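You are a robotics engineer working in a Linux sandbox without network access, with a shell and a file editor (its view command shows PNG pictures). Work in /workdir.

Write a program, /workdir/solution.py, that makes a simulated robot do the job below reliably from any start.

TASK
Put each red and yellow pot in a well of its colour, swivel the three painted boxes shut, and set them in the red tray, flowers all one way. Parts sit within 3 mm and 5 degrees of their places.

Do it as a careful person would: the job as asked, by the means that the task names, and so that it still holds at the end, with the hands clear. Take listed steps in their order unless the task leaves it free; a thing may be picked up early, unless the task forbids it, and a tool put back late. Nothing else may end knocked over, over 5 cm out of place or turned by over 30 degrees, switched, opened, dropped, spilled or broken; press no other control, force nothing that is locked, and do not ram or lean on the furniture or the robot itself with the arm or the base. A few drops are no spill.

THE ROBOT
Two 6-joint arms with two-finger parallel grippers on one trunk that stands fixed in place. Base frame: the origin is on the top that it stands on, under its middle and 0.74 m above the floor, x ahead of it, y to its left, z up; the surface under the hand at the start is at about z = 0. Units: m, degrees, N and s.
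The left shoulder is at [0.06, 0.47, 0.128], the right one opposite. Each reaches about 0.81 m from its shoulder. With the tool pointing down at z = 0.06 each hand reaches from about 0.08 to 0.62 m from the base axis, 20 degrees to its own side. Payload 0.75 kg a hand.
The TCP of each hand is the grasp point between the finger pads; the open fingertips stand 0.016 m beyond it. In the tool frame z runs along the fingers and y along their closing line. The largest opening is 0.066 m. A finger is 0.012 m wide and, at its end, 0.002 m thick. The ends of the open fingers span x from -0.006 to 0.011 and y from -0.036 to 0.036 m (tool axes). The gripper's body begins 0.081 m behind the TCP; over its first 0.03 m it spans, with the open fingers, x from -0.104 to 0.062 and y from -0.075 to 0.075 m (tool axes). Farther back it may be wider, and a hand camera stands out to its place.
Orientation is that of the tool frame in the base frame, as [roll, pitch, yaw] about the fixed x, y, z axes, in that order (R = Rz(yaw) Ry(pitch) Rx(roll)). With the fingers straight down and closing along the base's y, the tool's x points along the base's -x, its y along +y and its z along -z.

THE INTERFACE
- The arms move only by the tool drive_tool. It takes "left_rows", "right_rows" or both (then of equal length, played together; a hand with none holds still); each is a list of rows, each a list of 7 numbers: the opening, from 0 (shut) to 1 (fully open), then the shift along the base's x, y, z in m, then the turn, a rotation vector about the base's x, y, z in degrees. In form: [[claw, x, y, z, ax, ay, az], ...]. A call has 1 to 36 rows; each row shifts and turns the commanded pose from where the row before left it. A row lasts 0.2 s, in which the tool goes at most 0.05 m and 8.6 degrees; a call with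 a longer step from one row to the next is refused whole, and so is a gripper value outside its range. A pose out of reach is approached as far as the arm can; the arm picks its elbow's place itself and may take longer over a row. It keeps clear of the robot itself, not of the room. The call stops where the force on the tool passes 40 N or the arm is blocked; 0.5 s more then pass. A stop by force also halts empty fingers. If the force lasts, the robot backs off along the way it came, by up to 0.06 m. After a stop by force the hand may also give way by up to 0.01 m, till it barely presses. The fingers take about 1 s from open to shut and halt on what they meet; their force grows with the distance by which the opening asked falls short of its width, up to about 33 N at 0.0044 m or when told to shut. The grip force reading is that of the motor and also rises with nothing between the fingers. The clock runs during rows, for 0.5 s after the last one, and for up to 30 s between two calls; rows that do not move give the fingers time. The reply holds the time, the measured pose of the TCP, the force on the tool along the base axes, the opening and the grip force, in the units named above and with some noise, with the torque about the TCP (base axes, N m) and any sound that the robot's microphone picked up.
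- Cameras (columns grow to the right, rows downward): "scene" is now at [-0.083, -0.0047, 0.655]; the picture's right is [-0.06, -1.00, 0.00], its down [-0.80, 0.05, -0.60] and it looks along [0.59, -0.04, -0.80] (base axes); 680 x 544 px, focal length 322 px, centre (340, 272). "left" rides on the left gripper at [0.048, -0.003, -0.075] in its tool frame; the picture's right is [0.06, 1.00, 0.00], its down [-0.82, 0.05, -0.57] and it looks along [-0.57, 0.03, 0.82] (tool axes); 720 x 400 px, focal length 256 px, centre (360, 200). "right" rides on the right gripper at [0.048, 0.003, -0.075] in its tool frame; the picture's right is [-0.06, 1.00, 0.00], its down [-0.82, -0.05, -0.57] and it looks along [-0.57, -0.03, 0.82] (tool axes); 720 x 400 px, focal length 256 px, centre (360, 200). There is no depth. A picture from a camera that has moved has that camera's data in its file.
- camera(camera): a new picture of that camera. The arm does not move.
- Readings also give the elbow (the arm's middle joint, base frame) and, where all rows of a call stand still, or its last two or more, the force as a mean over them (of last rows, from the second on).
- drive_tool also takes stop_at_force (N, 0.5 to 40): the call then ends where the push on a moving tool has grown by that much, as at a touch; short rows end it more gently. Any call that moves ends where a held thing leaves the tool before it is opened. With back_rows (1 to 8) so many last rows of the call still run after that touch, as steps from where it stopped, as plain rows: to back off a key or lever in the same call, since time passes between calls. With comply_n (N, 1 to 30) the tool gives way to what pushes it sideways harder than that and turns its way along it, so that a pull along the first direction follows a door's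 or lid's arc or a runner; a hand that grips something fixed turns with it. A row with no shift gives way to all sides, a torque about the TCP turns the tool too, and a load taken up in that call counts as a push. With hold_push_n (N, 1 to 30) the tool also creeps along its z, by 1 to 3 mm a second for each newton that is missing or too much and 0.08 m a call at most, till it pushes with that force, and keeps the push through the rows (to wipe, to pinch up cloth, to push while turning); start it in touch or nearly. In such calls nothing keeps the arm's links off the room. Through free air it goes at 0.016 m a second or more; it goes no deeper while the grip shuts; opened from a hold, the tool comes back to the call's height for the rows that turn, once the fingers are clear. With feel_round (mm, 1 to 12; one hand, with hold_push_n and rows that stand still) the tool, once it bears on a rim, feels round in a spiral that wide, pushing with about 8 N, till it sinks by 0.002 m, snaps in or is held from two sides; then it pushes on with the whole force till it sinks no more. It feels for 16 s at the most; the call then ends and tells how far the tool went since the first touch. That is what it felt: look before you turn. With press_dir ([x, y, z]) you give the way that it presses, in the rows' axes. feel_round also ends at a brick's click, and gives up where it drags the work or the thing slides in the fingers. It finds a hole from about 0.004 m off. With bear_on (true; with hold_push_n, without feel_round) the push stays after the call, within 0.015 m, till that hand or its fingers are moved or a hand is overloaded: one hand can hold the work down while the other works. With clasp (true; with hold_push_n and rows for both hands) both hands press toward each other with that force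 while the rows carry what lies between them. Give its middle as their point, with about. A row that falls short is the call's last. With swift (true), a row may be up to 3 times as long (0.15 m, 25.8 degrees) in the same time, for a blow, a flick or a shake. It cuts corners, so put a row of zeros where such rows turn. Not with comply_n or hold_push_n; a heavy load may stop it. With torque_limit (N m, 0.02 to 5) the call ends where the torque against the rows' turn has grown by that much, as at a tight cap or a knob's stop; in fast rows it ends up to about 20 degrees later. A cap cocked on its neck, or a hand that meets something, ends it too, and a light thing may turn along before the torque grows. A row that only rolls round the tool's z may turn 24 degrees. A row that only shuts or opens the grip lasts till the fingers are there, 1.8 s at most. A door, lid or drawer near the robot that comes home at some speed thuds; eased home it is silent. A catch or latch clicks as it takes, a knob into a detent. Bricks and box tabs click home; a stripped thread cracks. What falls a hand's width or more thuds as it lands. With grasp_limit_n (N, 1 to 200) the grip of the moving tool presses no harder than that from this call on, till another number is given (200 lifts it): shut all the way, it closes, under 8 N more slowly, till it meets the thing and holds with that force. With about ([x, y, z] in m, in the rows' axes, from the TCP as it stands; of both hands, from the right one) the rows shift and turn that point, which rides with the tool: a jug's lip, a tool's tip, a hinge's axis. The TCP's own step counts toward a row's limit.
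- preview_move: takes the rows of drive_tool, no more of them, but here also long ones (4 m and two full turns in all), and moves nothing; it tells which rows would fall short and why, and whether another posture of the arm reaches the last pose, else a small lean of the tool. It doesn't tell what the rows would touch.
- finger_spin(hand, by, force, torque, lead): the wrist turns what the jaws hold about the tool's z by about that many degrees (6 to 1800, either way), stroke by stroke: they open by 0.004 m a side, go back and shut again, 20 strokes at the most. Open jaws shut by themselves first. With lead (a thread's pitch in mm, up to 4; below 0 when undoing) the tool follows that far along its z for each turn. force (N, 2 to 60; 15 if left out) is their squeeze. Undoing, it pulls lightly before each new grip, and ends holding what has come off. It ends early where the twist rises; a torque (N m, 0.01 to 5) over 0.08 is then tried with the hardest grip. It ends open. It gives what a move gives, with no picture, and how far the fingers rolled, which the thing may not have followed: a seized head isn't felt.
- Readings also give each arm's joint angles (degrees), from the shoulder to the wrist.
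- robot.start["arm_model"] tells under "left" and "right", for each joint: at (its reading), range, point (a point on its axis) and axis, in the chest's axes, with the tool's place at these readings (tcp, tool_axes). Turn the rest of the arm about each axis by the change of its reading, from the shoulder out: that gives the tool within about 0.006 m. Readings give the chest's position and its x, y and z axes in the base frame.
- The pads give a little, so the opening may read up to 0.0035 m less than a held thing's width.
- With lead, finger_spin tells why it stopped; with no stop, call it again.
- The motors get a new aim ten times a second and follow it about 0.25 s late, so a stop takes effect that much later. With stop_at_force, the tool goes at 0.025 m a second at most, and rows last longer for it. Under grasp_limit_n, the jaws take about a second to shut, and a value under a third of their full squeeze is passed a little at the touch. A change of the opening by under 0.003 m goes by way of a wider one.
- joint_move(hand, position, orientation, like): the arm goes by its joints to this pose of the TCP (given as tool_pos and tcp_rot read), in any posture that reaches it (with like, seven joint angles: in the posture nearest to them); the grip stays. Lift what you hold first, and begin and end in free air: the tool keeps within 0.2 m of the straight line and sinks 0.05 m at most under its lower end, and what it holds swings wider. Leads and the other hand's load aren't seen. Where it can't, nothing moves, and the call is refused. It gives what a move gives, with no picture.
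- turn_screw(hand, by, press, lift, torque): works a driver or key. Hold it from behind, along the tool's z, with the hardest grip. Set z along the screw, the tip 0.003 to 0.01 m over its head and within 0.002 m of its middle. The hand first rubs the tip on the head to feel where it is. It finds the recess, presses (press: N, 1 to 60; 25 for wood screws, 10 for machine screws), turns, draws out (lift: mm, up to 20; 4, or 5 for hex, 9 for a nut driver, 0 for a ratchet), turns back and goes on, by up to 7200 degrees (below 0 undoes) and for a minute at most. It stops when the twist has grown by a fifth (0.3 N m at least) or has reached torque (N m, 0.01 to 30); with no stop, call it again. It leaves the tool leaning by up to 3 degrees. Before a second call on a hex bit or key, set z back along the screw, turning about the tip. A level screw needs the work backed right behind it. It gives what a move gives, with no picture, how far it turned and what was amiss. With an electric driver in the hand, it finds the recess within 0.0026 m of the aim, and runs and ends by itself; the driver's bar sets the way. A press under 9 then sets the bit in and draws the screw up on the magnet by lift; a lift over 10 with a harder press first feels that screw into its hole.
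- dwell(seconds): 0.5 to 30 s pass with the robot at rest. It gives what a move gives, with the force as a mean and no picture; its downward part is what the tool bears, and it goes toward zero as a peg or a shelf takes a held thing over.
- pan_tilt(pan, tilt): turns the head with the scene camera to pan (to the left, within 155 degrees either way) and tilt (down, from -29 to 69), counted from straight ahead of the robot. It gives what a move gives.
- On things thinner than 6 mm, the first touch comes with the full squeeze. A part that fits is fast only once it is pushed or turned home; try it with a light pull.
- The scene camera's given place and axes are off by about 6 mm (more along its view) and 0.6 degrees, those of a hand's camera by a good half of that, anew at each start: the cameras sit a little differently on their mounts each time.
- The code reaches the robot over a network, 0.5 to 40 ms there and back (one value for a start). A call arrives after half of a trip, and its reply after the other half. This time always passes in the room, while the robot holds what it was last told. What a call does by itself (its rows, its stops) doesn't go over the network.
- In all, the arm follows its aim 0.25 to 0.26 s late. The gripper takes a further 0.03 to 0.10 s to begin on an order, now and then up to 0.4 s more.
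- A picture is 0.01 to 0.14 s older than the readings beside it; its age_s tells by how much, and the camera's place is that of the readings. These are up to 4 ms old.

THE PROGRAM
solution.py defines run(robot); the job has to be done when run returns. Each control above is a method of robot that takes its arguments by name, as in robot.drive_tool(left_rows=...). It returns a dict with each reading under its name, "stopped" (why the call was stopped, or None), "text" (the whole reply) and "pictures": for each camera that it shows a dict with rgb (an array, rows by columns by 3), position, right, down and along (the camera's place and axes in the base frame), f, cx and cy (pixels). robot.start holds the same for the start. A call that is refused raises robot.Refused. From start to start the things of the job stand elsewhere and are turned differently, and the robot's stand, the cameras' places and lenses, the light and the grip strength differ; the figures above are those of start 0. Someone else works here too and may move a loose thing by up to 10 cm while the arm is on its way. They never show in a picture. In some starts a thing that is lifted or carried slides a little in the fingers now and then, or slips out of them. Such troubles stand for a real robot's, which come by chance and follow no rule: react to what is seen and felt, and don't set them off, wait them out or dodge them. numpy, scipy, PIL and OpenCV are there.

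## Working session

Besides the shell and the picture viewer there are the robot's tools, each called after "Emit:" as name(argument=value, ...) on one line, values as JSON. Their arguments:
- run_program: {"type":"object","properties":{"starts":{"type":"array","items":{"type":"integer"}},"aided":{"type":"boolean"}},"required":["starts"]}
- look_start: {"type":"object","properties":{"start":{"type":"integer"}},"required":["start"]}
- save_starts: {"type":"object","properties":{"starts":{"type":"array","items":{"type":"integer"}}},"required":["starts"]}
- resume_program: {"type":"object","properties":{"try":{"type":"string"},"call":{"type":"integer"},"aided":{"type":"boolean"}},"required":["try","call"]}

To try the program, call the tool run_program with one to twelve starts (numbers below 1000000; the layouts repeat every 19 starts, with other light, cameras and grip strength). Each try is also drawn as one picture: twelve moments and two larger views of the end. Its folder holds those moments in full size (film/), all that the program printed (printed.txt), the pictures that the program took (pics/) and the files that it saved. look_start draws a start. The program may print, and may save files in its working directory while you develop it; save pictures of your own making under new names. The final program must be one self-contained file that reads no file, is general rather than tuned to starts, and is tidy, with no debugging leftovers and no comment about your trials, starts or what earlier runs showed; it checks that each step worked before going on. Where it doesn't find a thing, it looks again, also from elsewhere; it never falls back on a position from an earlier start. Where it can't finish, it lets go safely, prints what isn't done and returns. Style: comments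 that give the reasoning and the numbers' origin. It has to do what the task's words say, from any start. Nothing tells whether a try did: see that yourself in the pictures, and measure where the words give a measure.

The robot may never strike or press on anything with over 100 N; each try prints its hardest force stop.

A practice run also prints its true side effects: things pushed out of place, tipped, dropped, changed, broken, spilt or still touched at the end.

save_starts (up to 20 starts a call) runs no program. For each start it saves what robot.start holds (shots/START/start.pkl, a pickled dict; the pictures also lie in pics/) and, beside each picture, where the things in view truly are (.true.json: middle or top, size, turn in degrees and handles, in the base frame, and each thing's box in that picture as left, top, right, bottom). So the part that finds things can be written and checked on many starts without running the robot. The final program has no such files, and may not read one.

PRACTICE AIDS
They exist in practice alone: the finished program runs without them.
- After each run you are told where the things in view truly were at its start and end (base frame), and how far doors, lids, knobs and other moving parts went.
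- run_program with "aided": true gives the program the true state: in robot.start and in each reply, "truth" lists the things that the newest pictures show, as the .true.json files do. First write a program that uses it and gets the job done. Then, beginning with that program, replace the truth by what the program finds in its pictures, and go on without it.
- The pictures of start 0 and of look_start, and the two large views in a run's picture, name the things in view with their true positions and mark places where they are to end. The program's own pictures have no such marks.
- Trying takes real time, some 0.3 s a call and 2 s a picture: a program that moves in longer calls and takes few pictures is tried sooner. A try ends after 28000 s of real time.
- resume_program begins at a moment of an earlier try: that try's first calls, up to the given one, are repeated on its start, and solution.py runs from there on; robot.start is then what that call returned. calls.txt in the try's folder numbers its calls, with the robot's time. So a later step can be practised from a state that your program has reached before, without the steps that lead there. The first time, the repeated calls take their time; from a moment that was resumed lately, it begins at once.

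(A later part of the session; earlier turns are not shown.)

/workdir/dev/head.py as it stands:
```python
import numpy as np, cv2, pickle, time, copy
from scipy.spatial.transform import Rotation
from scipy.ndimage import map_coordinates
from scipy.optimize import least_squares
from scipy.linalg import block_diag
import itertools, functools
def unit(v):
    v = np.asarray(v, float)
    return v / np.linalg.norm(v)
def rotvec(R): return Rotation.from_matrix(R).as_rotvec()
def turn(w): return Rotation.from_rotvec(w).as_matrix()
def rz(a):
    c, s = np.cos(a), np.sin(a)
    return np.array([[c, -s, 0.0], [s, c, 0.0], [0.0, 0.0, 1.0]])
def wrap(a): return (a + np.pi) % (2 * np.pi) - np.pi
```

```bash
cd /workdir/dev; wc -l *.py; cat build.sh; cat /tmp/p1.py; cat work.py
```

```text
   313 arm.py
     9 c.py
    17 col.py
    41 debug.py
    46 exp_base.py
    23 exp_flip.py
    25 fric.py
    66 hand.py
    15 head.py
   186 job.py
    43 kin.py
    24 lab.py
    10 labshow.py
    10 lib.py
    10 m.py
   251 plan.py
    58 shapes.py
   130 survey.py
    26 t_cal.py
     5 t_cal0.py
    50 t_dims.py
    67 t_fit.py
    18 t_hand.py
    10 t_lab.py
    13 t_mount.py
    36 t_plan.py
    21 t_pot.py
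    17 t_state.py
    30 t_sur.py
    31 t_sys.py
     5 t_sys2.py
    12 t_x.py
   145 table.py
   143 things.py
    46 tips.py
   276 view.py
   406 work.py
  2634 total
#!/bin/bash
cd /workdir/dev
P="kin lab shapes view hand things survey arm table plan work job"
if [ "$1" = final ]; then ( cat top.py; for p in $P; do echo; echo; cat $p.py; done ) | grep -v '# DEV$' > ../solution.py
else ( cat head.py debug.py; for p in $P; do echo; echo; cat $p.py; done ) > ../solution.py; fi
python3 -m py_compile ../solution.py; wc -l ../solution.py
import re
def sub(f,a,b,n=1):
    s=open(f).read(); assert s.count(a)>=1,(f,a); open(f,'w').write(s.replace(a,b) if n==0 else s.replace(a,b,n))
CARRY = POCKET_FLOOR + LID_TOP + 0.011      # a load travels just high enough to clear any part of the job


class Hands:
    """The single steps, each guided and checked by the hand's camera."""

    def __init__(self, robot):
        self.robot, self.table = robot, Table()
        self.arms = [Arm(robot, "left"), Arm(robot, "right")]
        self.planner = Planner(self.table, self.arms)
        self.origin = None      # where the thing in hand was taken from
        self.bound_for = None   # the arm that travelled last, and its goal

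    def travel(self, arm, goal):
        """Up, round and down to a pose, with 16 mm of room beside the hand and 10 mm below it.
        A load goes no higher than it must, so that it cannot fall far."""
        self.bound_for = arm, goal
        start, points, blocks = arm.pose(), arm.points(), self.table.blocks()
        levels, best = np.arange(0.0, 0.26, 0.007), None
        # If the straight way is barred, the hand draws in toward its shoulder, or stands plumb on the way.
        plumb = [(tip, attitude(heading(R))) for tip, R in (start, goal)]
        for stops, bow in itertools.product(([start, goal], [start, *plumb, goal]), (0.0, 0.06, 0.12)):
            way = [start]
            for a, b in zip(stops, stops[1:]):
                way += arm.line(a, b, 0.025 if arm.load else 0.045, bow * (a[0] is not b[0]))
            tips, turns = np.array([p for p, _ in way]), np.array([R for _, R in way])
            outside = points @ turns.transpose(0, 2, 1)
            floor = (0.012 if arm.load else CARRY) - outside[..., 2].min(1)
            if not arm.load:
                floor = np.maximum(floor, tips[:, 2])
            tries = tips[:, None] * [1, 1, 0] + (floor[:, None] + levels)[..., None] * UP
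            room = np.minimum(self.table.room(tries[:, :, None] + outside[:, None] + 0.006 * UP, blocks).min(2), 0.016)
            room[arm.stretch(tries, turns[:, None]) > STRETCH - 0.003] = -1.0
            need = floor + levels[(room - 0.02 * levels).argmax(1)]
            need[[0, -1]] = np.maximum(need[[0, -1]], tips[[0, -1], 2])
            # Each height is reached a row early and kept a row longer, by steps of 20 mm at most.
            apart = np.abs(np.arange(len(way))[:, None] - np.arange(len(way)))
            tips[:, 2] = (need - 0.02 * np.maximum(apart - (1 if arm.load else 0), 0)).max(1)
            least = room.max(1).min()
            if arm.angles(zip(tips, turns)) is not None:
                merit = least - 0.03 * tips[:, 2].mean() - 0.02 * bow
                if best is None or merit > best[0]:
                    best = merit, least, list(zip(tips, turns))
                if least >= 0.016 and tips[:, 2].max() < max(start[0][2], goal[0][2]) + 0.08:
                    break
        if best is None or best[1] < 0.0:
            raise Trouble("there is no free way for the %s hand" % arm.side)
        way = best[2]
        log("travel", arm.side, goal[0] * 1000, "yaw %.0f room %.3f" % (np.degrees(heading(goal[1])), best[1]), "z", np.array([p[2] for p, _ in way[::2]]) * 1000)  # DEV
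        up = arm.line(start, way[0], 0.015) if way[0][0][2] > start[0][2] + 0.001 else []
        down = arm.line(way[-1], goal, 0.02) if way[-1][0][2] > goal[0][2] + 0.001 else []
        arm.drive(up + way[1:] + down)

    def park(self, arm):
        """Above the arm's own base, where it hides nothing from the scene camera."""
        if not arm.parked:
            arm.claw = FULL_OPENING
            goal = np.r_[arm.chain.shoulder[:2] + [0.2, 0.0], 0.25], attitude(0.0)
            try:
                self.travel(arm, goal)
            except Trouble:
                tip, R = arm.pose()
                arm.drive(arm.line((tip, R), (arm.chain.shoulder * 0.15 + tip * 0.85 + 0.1 * UP, R), 0.015))
                arm.go(goal, 0.03)
            arm.parked = True

    def choose(self, arm, view, known, guesses, level=None):
        """The thing as the hand's camera shows it, near one of the guesses. known is the table's record of it,
        by which the boxes round it are blanked out."""
        labels, first = view.label.copy(), guesses[0]
        for box in self.table.boxes:
            if box is not known:
                in_tray = box.pocket is not None and known is self.table.tray
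                (box.following(known, first) if in_tray else box).hide_in(view, 5)
        seen = arm.measure(view, guesses, not first.on_tray if level is None else level)
        view.label = labels
        if seen is None:
            raise Trouble("the %s is not where it was" % known.name)
        return seen

    def sight(self, arm, thing, known, view=None):
        """Another look at a thing that this hand has just seen."""
        view = view or arm.see()
        return self.choose(arm, view, known, [thing] + [guess for _, guess in likely(view, thing, 0.008, 0.06, 1)])

    def first_sight(self, arm, known, view=None):
        """Searches 28 mm round, which covers the errors of both cameras. The plan's room holds only if the thing
        still stands about where the survey put it."""
        view = view or arm.see()
        if known is self.table.tray:
            known.taken = [box.pocket for box in self.table.boxes if box.pocket is not None]
        rated = likely(view, known, 0.028, 0.2, 4)
        guesses = [guess.facing(view) for rating, guess in rated if rating > rated[0][0] - 0.1] + [known]
        seen = self.choose(arm, view, known, guesses + guesses[0].guises())
        log("offset", (seen.at - known.at) * 1000, np.round(np.degrees(wrap(seen.yaw - known.yaw))))  # DEV
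        if not known.round and abs(np.sin(seen.yaw - known.yaw)) > 0.2:
            raise Trouble("the %s has been turned" % known.name)
        return arm.register(view, seen, known)

    def take(self, move):
        arm, known, grip = move.arm, move.thing, move.grip
        arm.claw = grip.opening
        # Which way a lying pot's mouth points shows only to a camera that looks along the table.
        self.travel(arm, raised(grip.pose(known, 0.3 if known.round and known.quarters == 1 else None), HOVER))
        if known.round:
            self.table.spotted = [pot for pot in self.table.spotted if pot.apart(known) > 0.025]
        seen = self.first_sight(arm, known)
        if not known.round:
            self.note_lid(known, seen)
        elif seen.quarters != known.quarters or (seen.quarters == 1 and np.cos(seen.yaw - known.yaw) < 0.8):
            self.table.note(known, seen)
            raise Trouble("the %s does not stand as expected" % known.name)
        elif seen.quarters != 1:
            seen.yaw, seen.turn = known.yaw, seen.turn @ rz(known.yaw - seen.yaw)
        top = max(block[4] for block in seen.blocks()) - seen.at[2]
        for rise in (top + 0.0125 - grip.point[2], 0.0):        # first with the fingertips 9 mm above it
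            arm.go(raised(grip.pose(seen), rise), 0.015)
            seen = self.sight(arm, seen, known)
            arm.trim(raised(grip.pose(seen), rise), 0.0015 if rise else 0.002)
        tip, R = arm.pose()
        miss = R.T @ (grip.pose(seen)[0] - tip)
        if np.abs(miss).max() > 0.0045:
            raise Trouble("the %s hand did not get round the %s" % (arm.side, known.name))
        arm.jaws(0.0)
        # The jaws centre the thing, and square a box to themselves.
        turned, at = R.T @ seen.turn, R.T @ (seen.at - tip)
        if not known.round:
            square = np.cross(turned[:, 1] * np.sign(turned[1, 1]), [0.0, 1.0, 0.0])
            turned = turn(square) @ turned
            at = R.T @ (seen.at + seen.turn @ grip.point - tip) - turned @ grip.point
        at[1] = -(turned @ grip.point)[1]
        arm.load, arm.hold = known.moved(seen.at, seen.yaw, seen.lid), (turned, at)
        arm.load.pocket, arm.load.on_tray, self.origin = None, False, seen
        log("gripped", known.name, arm.opening, miss * 1000, at * 1000)  # DEV
        if not arm.holding():
            arm.load = None
            raise Trouble("the %s hand has no proper hold of the %s" % (arm.side, known.name))
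        (self.table.pots if known.round else self.table.boxes).remove(known)
        if known.round:
            self.table.note(known, None)
        else:
            self.table.unseen.append(known)
            known.seated = False

    def note_lid(self, known, seen):
        """A plan made for a shut box is void if the close look shows its lid ajar or its flower at the other end."""
        if known.shut and seen.lid > 1.5 * SHUT:
            known.shut = False
            raise Trouble("a lid has come ajar")
        if np.cos(seen.yaw - known.yaw) < 0:
            raise Trouble("a box stands the other way round")

    @staticmethod
    def pose_for(arm, target):
        """The hand's pose that brings its load to stand like the target. A pot needs only to be about upright."""
        R = rz(target.yaw) @ arm.hold[0].T
        if target.round:
            lean = np.arctan2(R[:2, 2] @ rz(heading(R))[:2, 0], -R[2, 2])
            R = attitude(heading(R), lean)
            return target.at + target.middle - R @ (arm.hold[1] + arm.hold[0] @ arm.load.middle), R
        return target.at - R @ arm.hold[1], R

    def let_go(self, arm):
        """Open just wide enough, and rise clear of the thing."""
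        load, arm.load = arm.load, None
        arm.jaws(load.width + 0.007)
        arm.go(raised(arm.pose(), 0.03), 0.01, free=False)

    def lower(self, arm, target, press=0.001):
        """Straight down with the wrist as it is; returns how far above the target the load has stopped."""
        tip = self.pose_for(arm, target)[0]
        arm.go((tip - press * UP, arm.pose()[1]), 0.006, free=False)
        log("lowered", (arm.pose()[0] - tip) * 1000)  # DEV
        return arm.pose()[0][2] - tip[2]

    def set_down(self, arm, target):
        self.travel(arm, raised(self.pose_for(arm, target), 0.025))
        view = arm.see()
        middle = target.skin().mean(0)
        around = view.labels(view.project(target.world((middle + 1.15 * (target.skin() - middle)) * [1, 1, 0])))
        if among(around, (WOOD, WHITE, RED, YELLOW)).mean() > 0.3:
            raise Trouble("the place for the %s is no longer free" % target.name)
        arm.go(raised(self.pose_for(arm, target), 0.008), 0.015)
        if self.lower(arm, target) > 0.006:
            raise Trouble("the %s came down on something" % target.name)
        self.record(arm, target)
        self.let_go(arm)

    def record(self, arm, place):
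        """Enter the load in the table where it is about to be left, so that the hand keeps clear of it."""
        left = arm.load.moved(place.at, place.yaw)
        left.confirmed = False
        if left.round:
            self.table.pots.append(left)
        else:
            self.table.unseen = [box for box in self.table.unseen if box.filled is not left.filled]
            self.table.boxes.append(left)
        return left

    def approach(self, move, rise):
        """Bring the load high over its place in the anchor; returns the anchor as seen from there."""
        self.travel(move.arm, raised(self.pose_for(move.arm, move.target), rise))
        return self.first_sight(move.arm, move.anchor)

    def line_up(self, move, anchor, rim, gap, tolerance, aside=np.zeros(3)):
        """Hold the load so that a dip by the gap centres it at the rim, which lies so high above its place.
        It takes one more look from there, and returns the anchor and the place as last seen."""
        arm = move.arm

        def hover():
            target = move.target.following(move.anchor, anchor)
            tip, R = self.pose_for(arm, target.moved(target.world(aside)))
            return target, (tip + rim * UP - gap * arm.slope(), R)

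        arm.go(hover()[1], 0.012)
        anchor = self.sight(arm, anchor, move.anchor)
        target, pose = hover()
        arm.trim(pose, tolerance)
        return anchor, target

    def carry_aside(self, move):
        self.take(move)
        self.set_down(move.arm, move.target)

    def turn_up(self, move):
        """Give a pot a quarter turn toward upright: take it with the hand leaning one way, set it down leaning the other."""
        arm, target = move.arm, move.target
        self.take(move)
        R = attitude(target.yaw + move.grip.yaw, move.grip.release)
        tip = target.at + target.middle - R @ (arm.hold[1] + arm.hold[0] @ arm.load.middle)
        self.travel(arm, (tip + 0.015 * UP, R))
        arm.go((tip + 0.001 * UP, R), 0.006, free=False)
        arm.see()  # DEV
        self.table.pots.append(target)
        self.let_go(arm)
        arm.see()  # DEV

    def fill(self, move):
        """Put a pot in its well, which leaves it 2.3 mm all round but has no room for the fingers to open:
        they stop 2 mm above the box, and the pot slides down the rest."""
        arm, known = move.arm, move.anchor
        self.take(move)
        known.checked = False
        box, target = self.line_up(move, self.approach(move, 0.035), 0.0, 0.01, 0.001)
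        low = self.pose_for(arm, target)[0][2]
        arm.dip(low)
        log("lowered", (arm.pose()[0] - self.pose_for(arm, target)[0]) * 1000)  # DEV
        if arm.pose()[0][2] > low + 0.006:
            raise Trouble("the %s did not enter its well" % target.name)
        if arm.pose()[0][2] < box.at[2] + BOX_TOP + 0.0005:
            arm.go(raised(arm.pose(), 0.003))
        arm.load = None
        arm.jaws(target.width + 0.006)
        if arm.opening < target.width + 0.004:      # the tips brace in the well and would lift the box
            arm.jaws(target.width - 0.008)
        arm.go(raised(arm.pose(), 0.02), 0.01)
        arm.claw = FULL_OPENING
        arm.go(raised(arm.pose(), 0.02))
        view = arm.see()
        box = self.sight(arm, box, known, view)
        known.filled[target.colour] = known.checked = self.holds_pot(arm, view, box, target.colour)
        if not known.checked:
            raise Trouble("the %s is not seen to stand in its well" % target.name)

    @staticmethod
    def holds_pot(arm, view, box, colour):
        """Whether a pot's mouth shows in the well, level and at the height of a pot on the well's floor."""
        place = box.well(colour, WELL_FLOOR)
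        pot = arm.measure(view, [Pot(place, colour, in_well=True)], level=False)
        if pot: log("in well", (pot.at + pot.turn[:, 2] * POT_H - place - POT_H * UP) * 1000, np.degrees(np.arccos(pot.turn[2, 2])))  # DEV
        return pot is not None and pot.turn[2, 2] > 0.97 and np.abs(pot.at + (pot.turn[:, 2] - UP) * POT_H - place).max() < 0.006

    def look_into(self, known, arm, pose):
        """Find out what the wells hold."""
        arm.claw = FULL_OPENING
        self.travel(arm, pose)
        view = arm.see()
        seen = self.first_sight(arm, known, view)
        for colour in WELL_X:
            known.filled[colour] = self.holds_pot(arm, view, seen, colour)
        known.checked = True

    def hunt(self, spot, arm, pose):
        """Look for missing pots round a spot. The nearest box, if it shows, sets the picture right."""
        table = self.table
        arm.claw = FULL_OPENING
        self.travel(arm, pose)
        view = arm.see()
        nearest = min(table.boxes, key=lambda box: gap_to(box.blocks(), spot))
        try:
            seen = self.first_sight(arm, nearest, view)
        except Trouble:
            seen = nearest
        for thing in table.things():
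            (seen if thing is nearest else thing).hide_in(view, 3 if thing is nearest else 8)
        near = table.allowed & (np.linalg.norm(CELLS - spot, axis=2) < 0.12)
        table.searched |= near & swept(view)
        for colour in (colour for colour in WELL_X if table.missing(colour) > 0):
            for blob in find_pots(view, near, colour)[:2]:
                pot = arm.measure(view, blob.guises(), level=True)
                log("  blob", blob.at * 1000, "%.2f %.2f" % (blob.rating, blob.share), pot)  # DEV
                if pot:
                    table.spotted.append(Pot(pot.at * [1, 1, 0] + nearest.at - seen.at, colour))
                    break

    def shut(self, known, arm, yaw, lean):
        """Push the lid round with the closed fingers, look, and push again until it is shut."""
        def look_from_above():
            arm.claw = FULL_OPENING
            self.travel(arm, (known.at + 0.085 * UP - 0.008 * rz(yaw)[:, 0], attitude(yaw, lean)))
            return arm.see()

        view = look_from_above()
        seen = self.first_sight(arm, known, view)
        for colour in WELL_X if known.lid > 1.9 else (): log("  wells", self.holds_pot(arm, view, seen, colour))  # DEV
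        for _ in range(5):
            known.at[:2], known.yaw, known.lid = seen.at[:2], seen.yaw, seen.lid
            if seen.lid < SHUT:
                known.shut = True
                return
            choice = self.planner.push(arm, known)
            if choice is None:
                raise Trouble("the lid has no room to turn")
            yaw, lean = choice[2:]
            self.travel(arm, raised(push_path(seen, yaw, lean)[0], 0.04))
            seen = self.sight(arm, seen, known)
            path = push_path(seen, yaw, lean)
            arm.jaws(0.0)
            arm.go(path[0], 0.012)
            if np.linalg.norm(arm.pose()[0] - path[0][0]) > 0.007:
                raise Trouble("the fingers did not get down beside the lid")
            back = path[-1][0] + 0.008 * rz(seen.yaw)[:, 1], path[-1][1]
            arm.drive(path[1:] + [path[-1]] * 2 + arm.line(path[-1], back, 0.008) + arm.line(back, raised(back, 0.03), 0.015), free=False)
            known.lid = 0.0
            view = look_from_above()
            # Box and lid have both turned by unknown amounts; an open lid is credited with its larger area.
            rated = [(rating + 0.1 * min(lid, 1.2), guess) for lid in np.radians([0, 8, 18, 35, 55, 80, 105, 130])
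                     for rating, guess in likely(view, seen.moved(seen.at, seen.yaw - 0.2, lid), 0.032, 0.36, 3)]
            guesses = [guess.facing(view) for _, guess in sorted(rated, key=lambda pair: -pair[0])[:8]]
            seen = self.choose(arm, view, known, guesses)
        raise Trouble("the lid does not stay shut")

    def seat(self, move):
        """Set a box in its pocket, which leaves it 1.2 mm all round."""
        arm, depth = move.arm, TRAY_TOP - POCKET_FLOOR
        self.take(move)
        for box in self.table.boxes:
            box.confirmed = False
        tray = self.approach(move, CARRY)
        # If it lands on the rim twice, the camera's error is to blame, and the aim is shifted in turn.
        for aside in 0.001 * np.array([[0, 0, 0], [0, 0, 0], [1, 0, 0], [-1, 0, 0], [0, 1, 0], [0, -1, 0]]):
            tray, target = self.line_up(move, tray, depth, 0.005, 0.0005, aside)
            rim = self.pose_for(arm, target)[0][2] + depth
            arm.dip(rim - 0.006)
            log("dipped", (arm.pose()[0] - self.pose_for(arm, target)[0]) @ rz(target.yaw) * 1000)  # DEV
            if arm.pose()[0][2] < rim - 0.0025 and self.lower(arm, target, 0.0015) < 0.003:
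                break
            log("ON RIM")  # DEV
            arm.see()  # DEV
            arm.go(raised(self.pose_for(arm, target), depth + 0.014), 0.008, free=False)
        else:
            raise Trouble("the box does not enter its pocket")
        box = self.record(arm, move.target)
        self.table.relate(box)
        self.let_go(arm)
        arm.claw = FULL_OPENING
        tip, R = arm.pose()
        arm.go((tip + 0.02 * UP + 0.02 * rz(heading(R))[:, 0], R))
        view = arm.see()
        self.check_seat(arm, view, box, self.sight(arm, tray, self.table.tray, view))

    def look_over(self, known, arm, pose):
        arm.claw = FULL_OPENING
        self.travel(arm, pose)
        view = arm.see()
        self.check_seat(arm, view, known, self.first_sight(arm, self.table.tray, view))

    def check_seat(self, arm, view, known, tray):
        """Measure box and tray in one picture. A seated box fits as a level one in the middle of its pocket;
        one that rests on the rim, 12 mm higher, fits clearly better if it is allowed to tilt."""
        known.confirmed, known.seated = True, False
        expected = known.following(self.table.tray, tray)
        flat, free = (self.choose(arm, view, known, [expected], level) for level in (True, False))
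        corners = (rectangle(BOX_HALF, 0.0) @ free.turn.T + free.at - tray.at) @ tray.turn
        log("seat check", corners[:, 2] * 1000, "flat %.2f free %.2f" % (flat.share, free.share), expected.local(flat.at) * 1000, np.degrees([wrap(flat.yaw - expected.yaw), flat.lid]))  # DEV
        askew = corners[:, 2].max() > POCKET_FLOOR + 0.006 and free.share > flat.share + 0.1
        known.shut = flat.lid < 1.5 * SHUT
        known.seated = known.shut and not askew and flat.apart(expected) < 0.004 and abs(wrap(flat.yaw - expected.yaw)) < 0.06
        if not known.seated:
            raise Trouble("a box is not seen to lie shut and flat in its pocket")

    def put_back(self, arm):
        """After trouble: set the load down where it came from, or else on the nearest free place."""
        for attempt in range(4):
            if not arm.load:
                return
            places = [] if self.origin.on_tray else [self.origin.moved(self.origin.at * [1, 1, 0])]
            places += [place for _, place in self.planner.free_places(arm.load, [arm], self.origin.at)]
            places = [place for place in places if arm.solve(raised(self.pose_for(arm, place), CARRY)) is not None]
            try:
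                self.set_down(arm, places[min(3 * attempt, len(places) - 1)])
            except (Trouble, IndexError) as trouble:
                print("while setting down:", trouble)
        if arm.load:
            self.lower(arm, arm.load.moved(arm.pose()[0] * [1, 1, 0]))
            self.let_go(arm)
```

```bash
cd /workdir/dev; cat arm.py; cat head.py
```

```text
DOWN = np.diag([-1.0, 1.0, -1.0])       # the tool pointing down, its camera looking toward +x
UP = np.array([0.0, 0.0, 1.0])
FULL_OPENING = 0.066
HAND_LENGTH = 0.216                     # from the fingertips back to the wrist's centre, in the arm model
STRETCH = 0.606                         # from the shoulder to the wrist with the elbow straight, likewise

# A joint stays put until its aim is this far away (friction over stiffness, from small test moves).
PLAY = np.radians([0.28, 0.52, 0.45, 0.12, 0.12, 0.22])
# Spread of the hand's height and tilts about the calibrated arm model, from looks all over the table.
SCATTER = np.diag([0.0007, 0.006, 0.006]) ** 2
# Far from where it was calibrated, the model may be off by some 4 mm more in height.
NEW_POSTURE = np.diag(0.004 ** 2 * (np.arange(12) == 8))


class Trouble(Exception):
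    """A step did not work out; the caller lets go safely and looks at the table afresh."""


class Slip(Trouble):
    """A load left the hand; it is given as it was at that moment."""

    def __init__(self, load):
        super().__init__("the %s slipped out of the hand" % load.name)
        self.load = load


def attitude(yaw, lean=0.0):
    """Tool rotation: the camera looks toward yaw, and the fingers lean that way from the vertical."""
    return rz(yaw) @ turn([0.0, -lean, 0.0]) @ DOWN


def heading(R):
    return np.arctan2(-R[0, 1], R[1, 1])


def raised(pose, by):
    return pose[0] + by * UP, pose[1]


class Arm:
    """One arm. Its poses are (point between the fingertips, tool rotation), corrected by what the camera taught."""

    def __init__(self, robot, side):
        self.robot, self.side = robot, side
        self.sign = 1.0 if side == "left" else -1.0
        self.chain = Chain(robot.start["arm_model"][side], np.array(robot.start["chest position"]))
        self.read(robot.start)
        self.claw = self.opening
        # The hand starts out commanded straight down, and hangs a little below that.
        p, R = self.chain.forward(self.q)
        self.aim = self.chain.inverse(p + 0.004 * UP, attitude(heading(R)) if R[2, 2] < -0.998 else R, self.q)
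        self.sag = self.aim - self.q
        # Unknown errors of the readings: six joint zeros, then a shift and a turn in the tool's frame.
        # The task gives their effect: some millimetres and 2 to 6 degrees at the fingertips.
        self.error = np.zeros(12)
        self.doubt = np.diag(np.r_[np.radians([0.6, 0.6, 0.6, 2.5, 2.5, 3.0]), [0.002] * 3, [0.007] * 3] ** 2)
        # The arm's base turn and shift against the scene camera's map, which is itself off by 6 mm and 0.6 degrees.
        self.shift, self.map_doubt = np.zeros(3), np.diag([0.025, 0.008, 0.008]) ** 2
        view = View(robot.start["pictures"][side])
        self.optics = view.axes @ R
        self.mount = locate_mount(view, R.T @ (view.place - p), self.optics, self.opening)[0]
        self.load, self.hold = None, None       # the thing held, and its (R, t) from the fingertips in the tool's axes
        self.parked = False

    def read(self, reply):
        """The tool's pose is read more finely than the joints, so they are worked out from it."""
        rough = np.radians(np.array(reply[self.side + "_joint angles"])[[0, 1, 3, 4, 5, 6]])
        R = Rotation.from_euler("xyz", reply[self.side + "_tcp_rot"], degrees=True).as_matrix()
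        q = self.chain.inverse(np.array(reply[self.side + "_tool_pos"]), R, rough)
        self.q = rough if q is None else q
        self.opening = reply[self.side + "_opening"]

    def pose(self):
        p, R = self.chain.forward(self.q + self.error[:6])
        return p + R @ (TIP + self.error[6:9]) + self.shift, R @ turn(self.error[9:])

    def solve(self, pose, near=None):
        """Joint readings for a pose, or None if it lies beyond the joints' ranges."""
        R = pose[1] @ turn(-self.error[9:])
        if near is None:
            bearing = self.polar(pose[0])[0]
            near = np.array([-self.sign * bearing, 0.3, 1.5, 0.0, 1.3, self.sign * wrap(heading(R) - bearing)])
        q = self.chain.inverse(pose[0] - self.shift - R @ (TIP + self.error[6:9]), R, near + self.error[:6])
        if q is None:
            return None
        q = q - self.error[:6]
        margin = np.radians([3, 3, 7, 3, 3, 3])         # a nearly straight elbow cannot be steered finely
        inside = ((q > self.chain.range[:, 0] + margin) & (q < self.chain.range[:, 1] - margin)).all()
        return q if inside and q[4] > 0.2 else None     # a straight wrist would have to flip over

    def angles(self, poses):
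        """Joint readings along a way that starts where the arm is, or None."""
        angles = [self.q]
        for pose in poses:
            angles.append(self.solve(pose, angles[-1]))
            if angles[-1] is None:
                return None
        return angles[1:]

    def polar(self, point):
        d = point[..., :2] - self.chain.shoulder[:2]
        return np.arctan2(d[..., 1], d[..., 0]), np.linalg.norm(d, axis=-1)

    def stretch(self, tips, turns):
        return np.linalg.norm(tips - self.shift - HAND_LENGTH * turns[..., 2] - self.chain.shoulder, axis=-1)

    def line(self, a, b, pace, bow=0.0):
        """Poses from a to b, one for each row, easing in and out. The way runs round the shoulder (drawn in
        by bow at its middle), and the wrist turns the way that its range allows."""
        ends = []
        for p, R in (a, b):
            bearing, radius = self.polar(p)
            yaw = bearing + wrap(heading(R) - bearing)
            ends.append(np.r_[bearing, radius, p[2], yaw, rotvec(rz(-yaw) @ R @ DOWN)])
        change = ends[1] - ends[0]
        length = np.linalg.norm([change[0] * max(ends[0][1], ends[1][1]), abs(change[1]) + np.pi * bow, change[2]])
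        count = int(np.ceil(1.3 * max(length / pace, np.linalg.norm(change[3:]) / 0.135, 0.01)))
        even, poses = np.arange(1, count + 1) / count, []
        for s in even - 0.28 * np.sin(2 * np.pi * even) / (2 * np.pi):
            bearing, radius, z, yaw, *tilt = ends[0] + s * change
            radius -= bow * np.sin(np.pi * s)
            flat = self.chain.shoulder[:2] + radius * np.array([np.cos(bearing), np.sin(bearing)])
            poses.append((np.r_[flat, z], rz(yaw) @ turn(tilt) @ DOWN))
        return poses

    def rows(self, aims):
        """drive_tool rows that lead the joints' aim through these angles; a row allows 0.05 m and 8.6 degrees."""
        rows, (p, R) = [], self.chain.forward(self.aim)
        for aim in aims:
            p2, R2 = self.chain.forward(aim)
            shift, spin = p2 - p, np.degrees(rotvec(R2 @ R.T))
            parts = int(max(np.linalg.norm(shift) / 0.049, np.linalg.norm(spin) / 8.5)) + 1
            rows += [[float(v) for v in np.r_[min(self.claw / FULL_OPENING, 1.0), shift / parts, spin / parts]]] * parts
            p, R = p2, R2
        self.aim = aims[-1]
        return rows

    def send(self, rows):
        self.parked = False
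        for first in range(0, len(rows), 36):
            reply = self.robot.drive_tool(**{self.side + "_rows": rows[first:first + 36]})
            self.read(reply)
            stop = reply["stopped"] or ("out of reach" if "out of reach" in reply["text"] else None)
            if stop:
                self.aim = self.q + self.sag        # the command ended somewhere unknown, close to where the arm is
                log("STOP", self.side, reply["text"][:400].replace("\n", " | "), self.opening)  # DEV
            if self.load and (stop or self.opening < 0.02):
                self.read(self.robot.dwell(seconds=1.0))        # time for empty fingers to shut
                if not self.holding():
                    load, self.load = self.load, None
                    raise Slip(load.moved(self.pose()[0] * [1, 1, 0]))
            if stop:
                raise Trouble("the %s arm was stopped: %s" % (self.side, stop))

    def holding(self):
        """The pads give by up to 3.5 mm; a wider reading means that the thing sits askew."""
        return -0.006 < self.opening - self.load.width < 0.003

    def jaws(self, opening):
        self.claw = opening
        self.send(self.rows([self.aim]))

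    def drive(self, poses, free=True):
        """Go through the poses. Every joint's aim leads by its play, and is centred again at the end,
        so that the arm does not creep. A free move also shows how far the joints sag."""
        angles, aims, last, lead = self.angles(poses), [], self.q, np.zeros(6)
        if angles is None:
            raise Trouble("the %s arm cannot reach a pose" % self.side)
        for q in angles:
            moved = np.abs(q - last) > np.radians(0.04)
            lead = np.where(moved, PLAY * np.sign(q - last), lead)
            last = np.where(moved, q, last)
            aims.append(last + self.sag + lead)
        far = np.abs(last - self.q).max() > 0.2
        self.send(self.rows(aims + [aims[-1], last + self.sag]))
        log("  drive %d" % len(poses), (self.pose()[0] - poses[-1][0]) * 1000, np.degrees(last - self.q), "sag", np.degrees(self.sag))  # DEV
        if free:
            # After a long way the miss is mostly a change of sag; after a short one it is mostly chance.
            self.sag = self.sag + (0.8 if far else 0.35) * np.clip(last - self.q, -0.03, 0.03)

    def go(self, pose, pace=0.02, free=True):
        self.drive(self.line(self.pose(), pose, pace), free)

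    def trim(self, pose, tolerance):
        """Bring the fingertips within the tolerance of a pose close by. The big joints jump by 2 mm
        once they move at all, so the last millimetres are made by tilting the wrist."""
        for _ in range(4):
            tip, R = self.pose()
            miss, twist = pose[0] - tip, wrap(heading(pose[1]) - heading(R))
            miss[:2] += self.slope()[:2] * miss[2]       # as it will be after a dip to that height
            tilt = np.linalg.norm(rotvec(rz(twist) @ R @ pose[1].T))
            if abs(miss[2]) > 0.0022 or np.linalg.norm(miss[:2]) > 0.0035 or tilt > 0.025:
                self.go(pose, 0.008)
            elif max(np.linalg.norm(miss[:2]), abs(twist) * BOX_HALF[0]) > tolerance:
                lever = HAND_LENGTH * R[:, 2]
                swing = np.cross(lever, miss * [1, 1, 0]) / HAND_LENGTH ** 2
                self.drive([(tip + np.cross(swing, lever), rz(twist) @ turn(swing) @ R)])
            else:
                break

    def slope(self):
        """The fingertips' way per metre of descent if the shoulder alone moves."""
        way = np.cross(self.chain.jacobian(self.q + self.error[:6])[3:, 1], self.pose()[0] - self.chain.shoulder)
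        return way / -way[2]

    def dip(self, z):
        """Down to this height by the shoulder alone. A straight line strays by 2 mm, as the joints break loose
        one after another; the arc of one joint cannot stray."""
        step = (z - self.pose()[0][2]) / self.chain.jacobian(self.q + self.error[:6])[2, 1]
        aims = np.tile(self.aim, (6, 1))
        aims[:, 1] = self.q[1] + self.sag[1] + np.sign(step) * PLAY[1] + step * np.array([0.2, 0.4, 0.6, 0.8, 1.0, 1.0])
        before = self.q  # DEV
        self.send(self.rows(aims))
        log("dip", np.degrees(self.q - before), "%.1f" % np.degrees(step))  # DEV

    def points(self):
        """The outside of the hand and of what it holds, from the fingertips in the tool's axes."""
        points = hand_points(max(self.opening, self.claw))
        if self.load:
            points = np.vstack([points, self.load.skin() @ self.hold[0].T + self.hold[1]])
        return points

    def see(self):
        """A picture with the fingers and their load blanked out. It also shows how the load sits."""
        tip, R = self.pose()
        picture = self.robot.camera(camera=self.side)["pictures"][self.side]
        view = View(picture, tip + R @ (self.mount - TIP), self.optics @ R.T)
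        dev_picture(self, view, picture)  # DEV
        for side in (-1, 1):
            view.hide(view.pixel((finger_outline(self.opening, side) - self.mount) @ self.optics.T), 4)
        if self.load:
            self.follow_load(view)
            for solid in self.load.solids():
                pixels = view.pixel((solid @ self.hold[0].T + self.hold[1] + TIP - self.mount) @ self.optics.T)
                view.hide(pixels[hull(pixels)], 3)
        return view

    def follow_load(self, view):
        """A held thing can slide along the pads and pivot between them, but hardly move otherwise."""
        def held(x):
            return turn(x[3:6]) @ self.hold[0], turn(x[3:6]) @ self.hold[1] + x[:3]

        def pose(x):
            R, t = held(x)
            return self.optics @ R, self.optics @ (t + TIP - self.mount), x[6]

        guess = np.r_[np.zeros(6), self.load.lid]
        spread = np.diag([0.004, 0.0008, 0.004, 0.06 if self.load.round else 0.012, 0.12, 0.01, 0.02]) ** 2
        fit = max((Fit(view, self.load.edges, pose, guess, spread, reaches) for reaches in ((6, 4, 2.5, 2), (24, 16, 10, 6, 4, 2.5, 2))),
                  key=lambda fit: fit.merit)
        dev_fit("hold " + self.load.name, view, self.load.edges, pose, fit, fit.x * [1000, 1000, 1000, 57.3, 57.3, 57.3, 57.3])  # DEV
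        if fit.share > 0.4:
            self.hold, self.load.lid = held(fit.x), fit.x[6]

    def measure(self, view, guesses, level):
        """The thing as this picture shows it near the best of the guesses, or None. If it stands level, its size
        and slant in the picture also tell the hand's true height and tilt, which refines the arm's errors."""
        tip, R = self.pose()
        effect = np.c_[self.chain.jacobian(self.q + self.error[:6]), block_diag(R, R)][2:5]

        def pose(x, z):
            correction = turn([x[5], x[6], 0.0])
            axes = view.axes @ correction.T
            place = tip + x[4] * UP + correction @ (view.place - tip)
            return axes @ rz(x[2]), axes @ (np.r_[x[:2], z] - place), x[3]

        def attempt(thing, doubt):
            expected = effect @ doubt @ effect.T + SCATTER if level else np.diag([0.008, 0.12, 0.12]) ** 2
            spread = block_diag(np.diag([0.008, 0.008, thing.yaw_spread, 0.06]) ** 2, expected)
            fit = Fit(view, thing.edges, functools.partial(pose, z=thing.at[2]), np.r_[thing.at[:2], thing.yaw, thing.lid, 0, 0, 0],
                      spread, (12, 8, 5, 3, 2))
            # What is less likely has to fit clearly better.
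            return fit.merit - thing.handicap - 0.12 * fit.sought * (doubt is not self.doubt), fit, thing, doubt, expected

        attempts = [attempt(thing, self.doubt) for thing in guesses]
        if level and max(fit.share for _, fit, *_ in attempts[:2]) < 0.88:
            attempts += [attempt(thing, self.doubt + NEW_POSTURE) for thing in guesses]
        _, fit, thing, doubt, expected = max(attempts, key=lambda entry: entry[0])
        dev_fit(thing.name + "-Q" * getattr(thing, "quarters", 0) + "-L" * (doubt is not self.doubt), view, thing.edges, functools.partial(pose, z=thing.at[2]), fit, np.r_[fit.x * [1000, 1000, 57.3, 57.3, 1000, 57.3, 57.3], fit.sigma[:3] * [1000, 1000, 57.3]])  # DEV
        if fit.share < thing.least_share or fit.found < 15:
            return None
        if level and not thing.round and fit.share > 0.65:
            gain = doubt @ effect.T @ np.linalg.inv(expected)
            self.error = self.error + gain @ fit.x[4:]
            self.doubt = doubt - gain @ (expected - fit.covariance[4:, 4:]) @ gain.T
            self.relocate(view)
        turned, at, lid = fit.pose
        seen = thing.moved(view.place + view.axes.T @ at, heading(view.axes.T @ turned), lid)
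        seen.turn, seen.share = view.axes.T @ turned, fit.share
        return seen

    def relocate(self, view):
        tip, R = self.pose()
        view.place, view.axes = tip + R @ (self.mount - TIP), self.optics @ R.T

    def register(self, view, seen, known):
        """Draw the arm's idea of the table toward the scene camera's, by a thing that both have seen,
        so that obstacles are where the map has them. Returns the thing seen, in the new terms."""
        effect = np.c_[np.cross(self.chain.axes[0], seen.at - self.chain.shoulder)[:2], np.eye(2)]
        self.map_doubt = self.map_doubt + np.diag([0.0, 0.002, 0.002]) ** 2     # the two maps differ in scale too
        expected, miss = effect @ self.map_doubt @ effect.T + np.eye(2) * 0.0025 ** 2, (known.at - seen.at)[:2]
        if miss @ np.linalg.solve(expected, miss) > 3.5 ** 2:                    # it has been moved meanwhile
            return seen
        gain = self.map_doubt @ effect.T @ np.linalg.inv(expected)
        change, place, axes = gain @ miss, view.place, view.axes
        self.error[0] += change[0]
        self.shift[:2] += change[1:]
        self.map_doubt = self.map_doubt - gain @ effect @ self.map_doubt
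        self.relocate(view)
        swing = view.axes.T @ axes
        seen.at, seen.turn = view.place + swing @ (seen.at - place), swing @ seen.turn
        seen.yaw = heading(seen.turn)
        return seen
import numpy as np, cv2, pickle, time, copy
from scipy.spatial.transform import Rotation
from scipy.ndimage import map_coordinates
from scipy.optimize import least_squares
from scipy.linalg import block_diag
import itertools, functools
def unit(v):
    v = np.asarray(v, float)
    return v / np.linalg.norm(v)
def rotvec(R): return Rotation.from_matrix(R).as_rotvec()
def turn(w): return Rotation.from_rotvec(w).as_matrix()
def rz(a):
    c, s = np.cos(a), np.sin(a)
    return np.array([[c, -s, 0.0], [s, c, 0.0], [0.0, 0.0, 1.0]])
def wrap(a): return (a + np.pi) % (2 * np.pi) - np.pi
```

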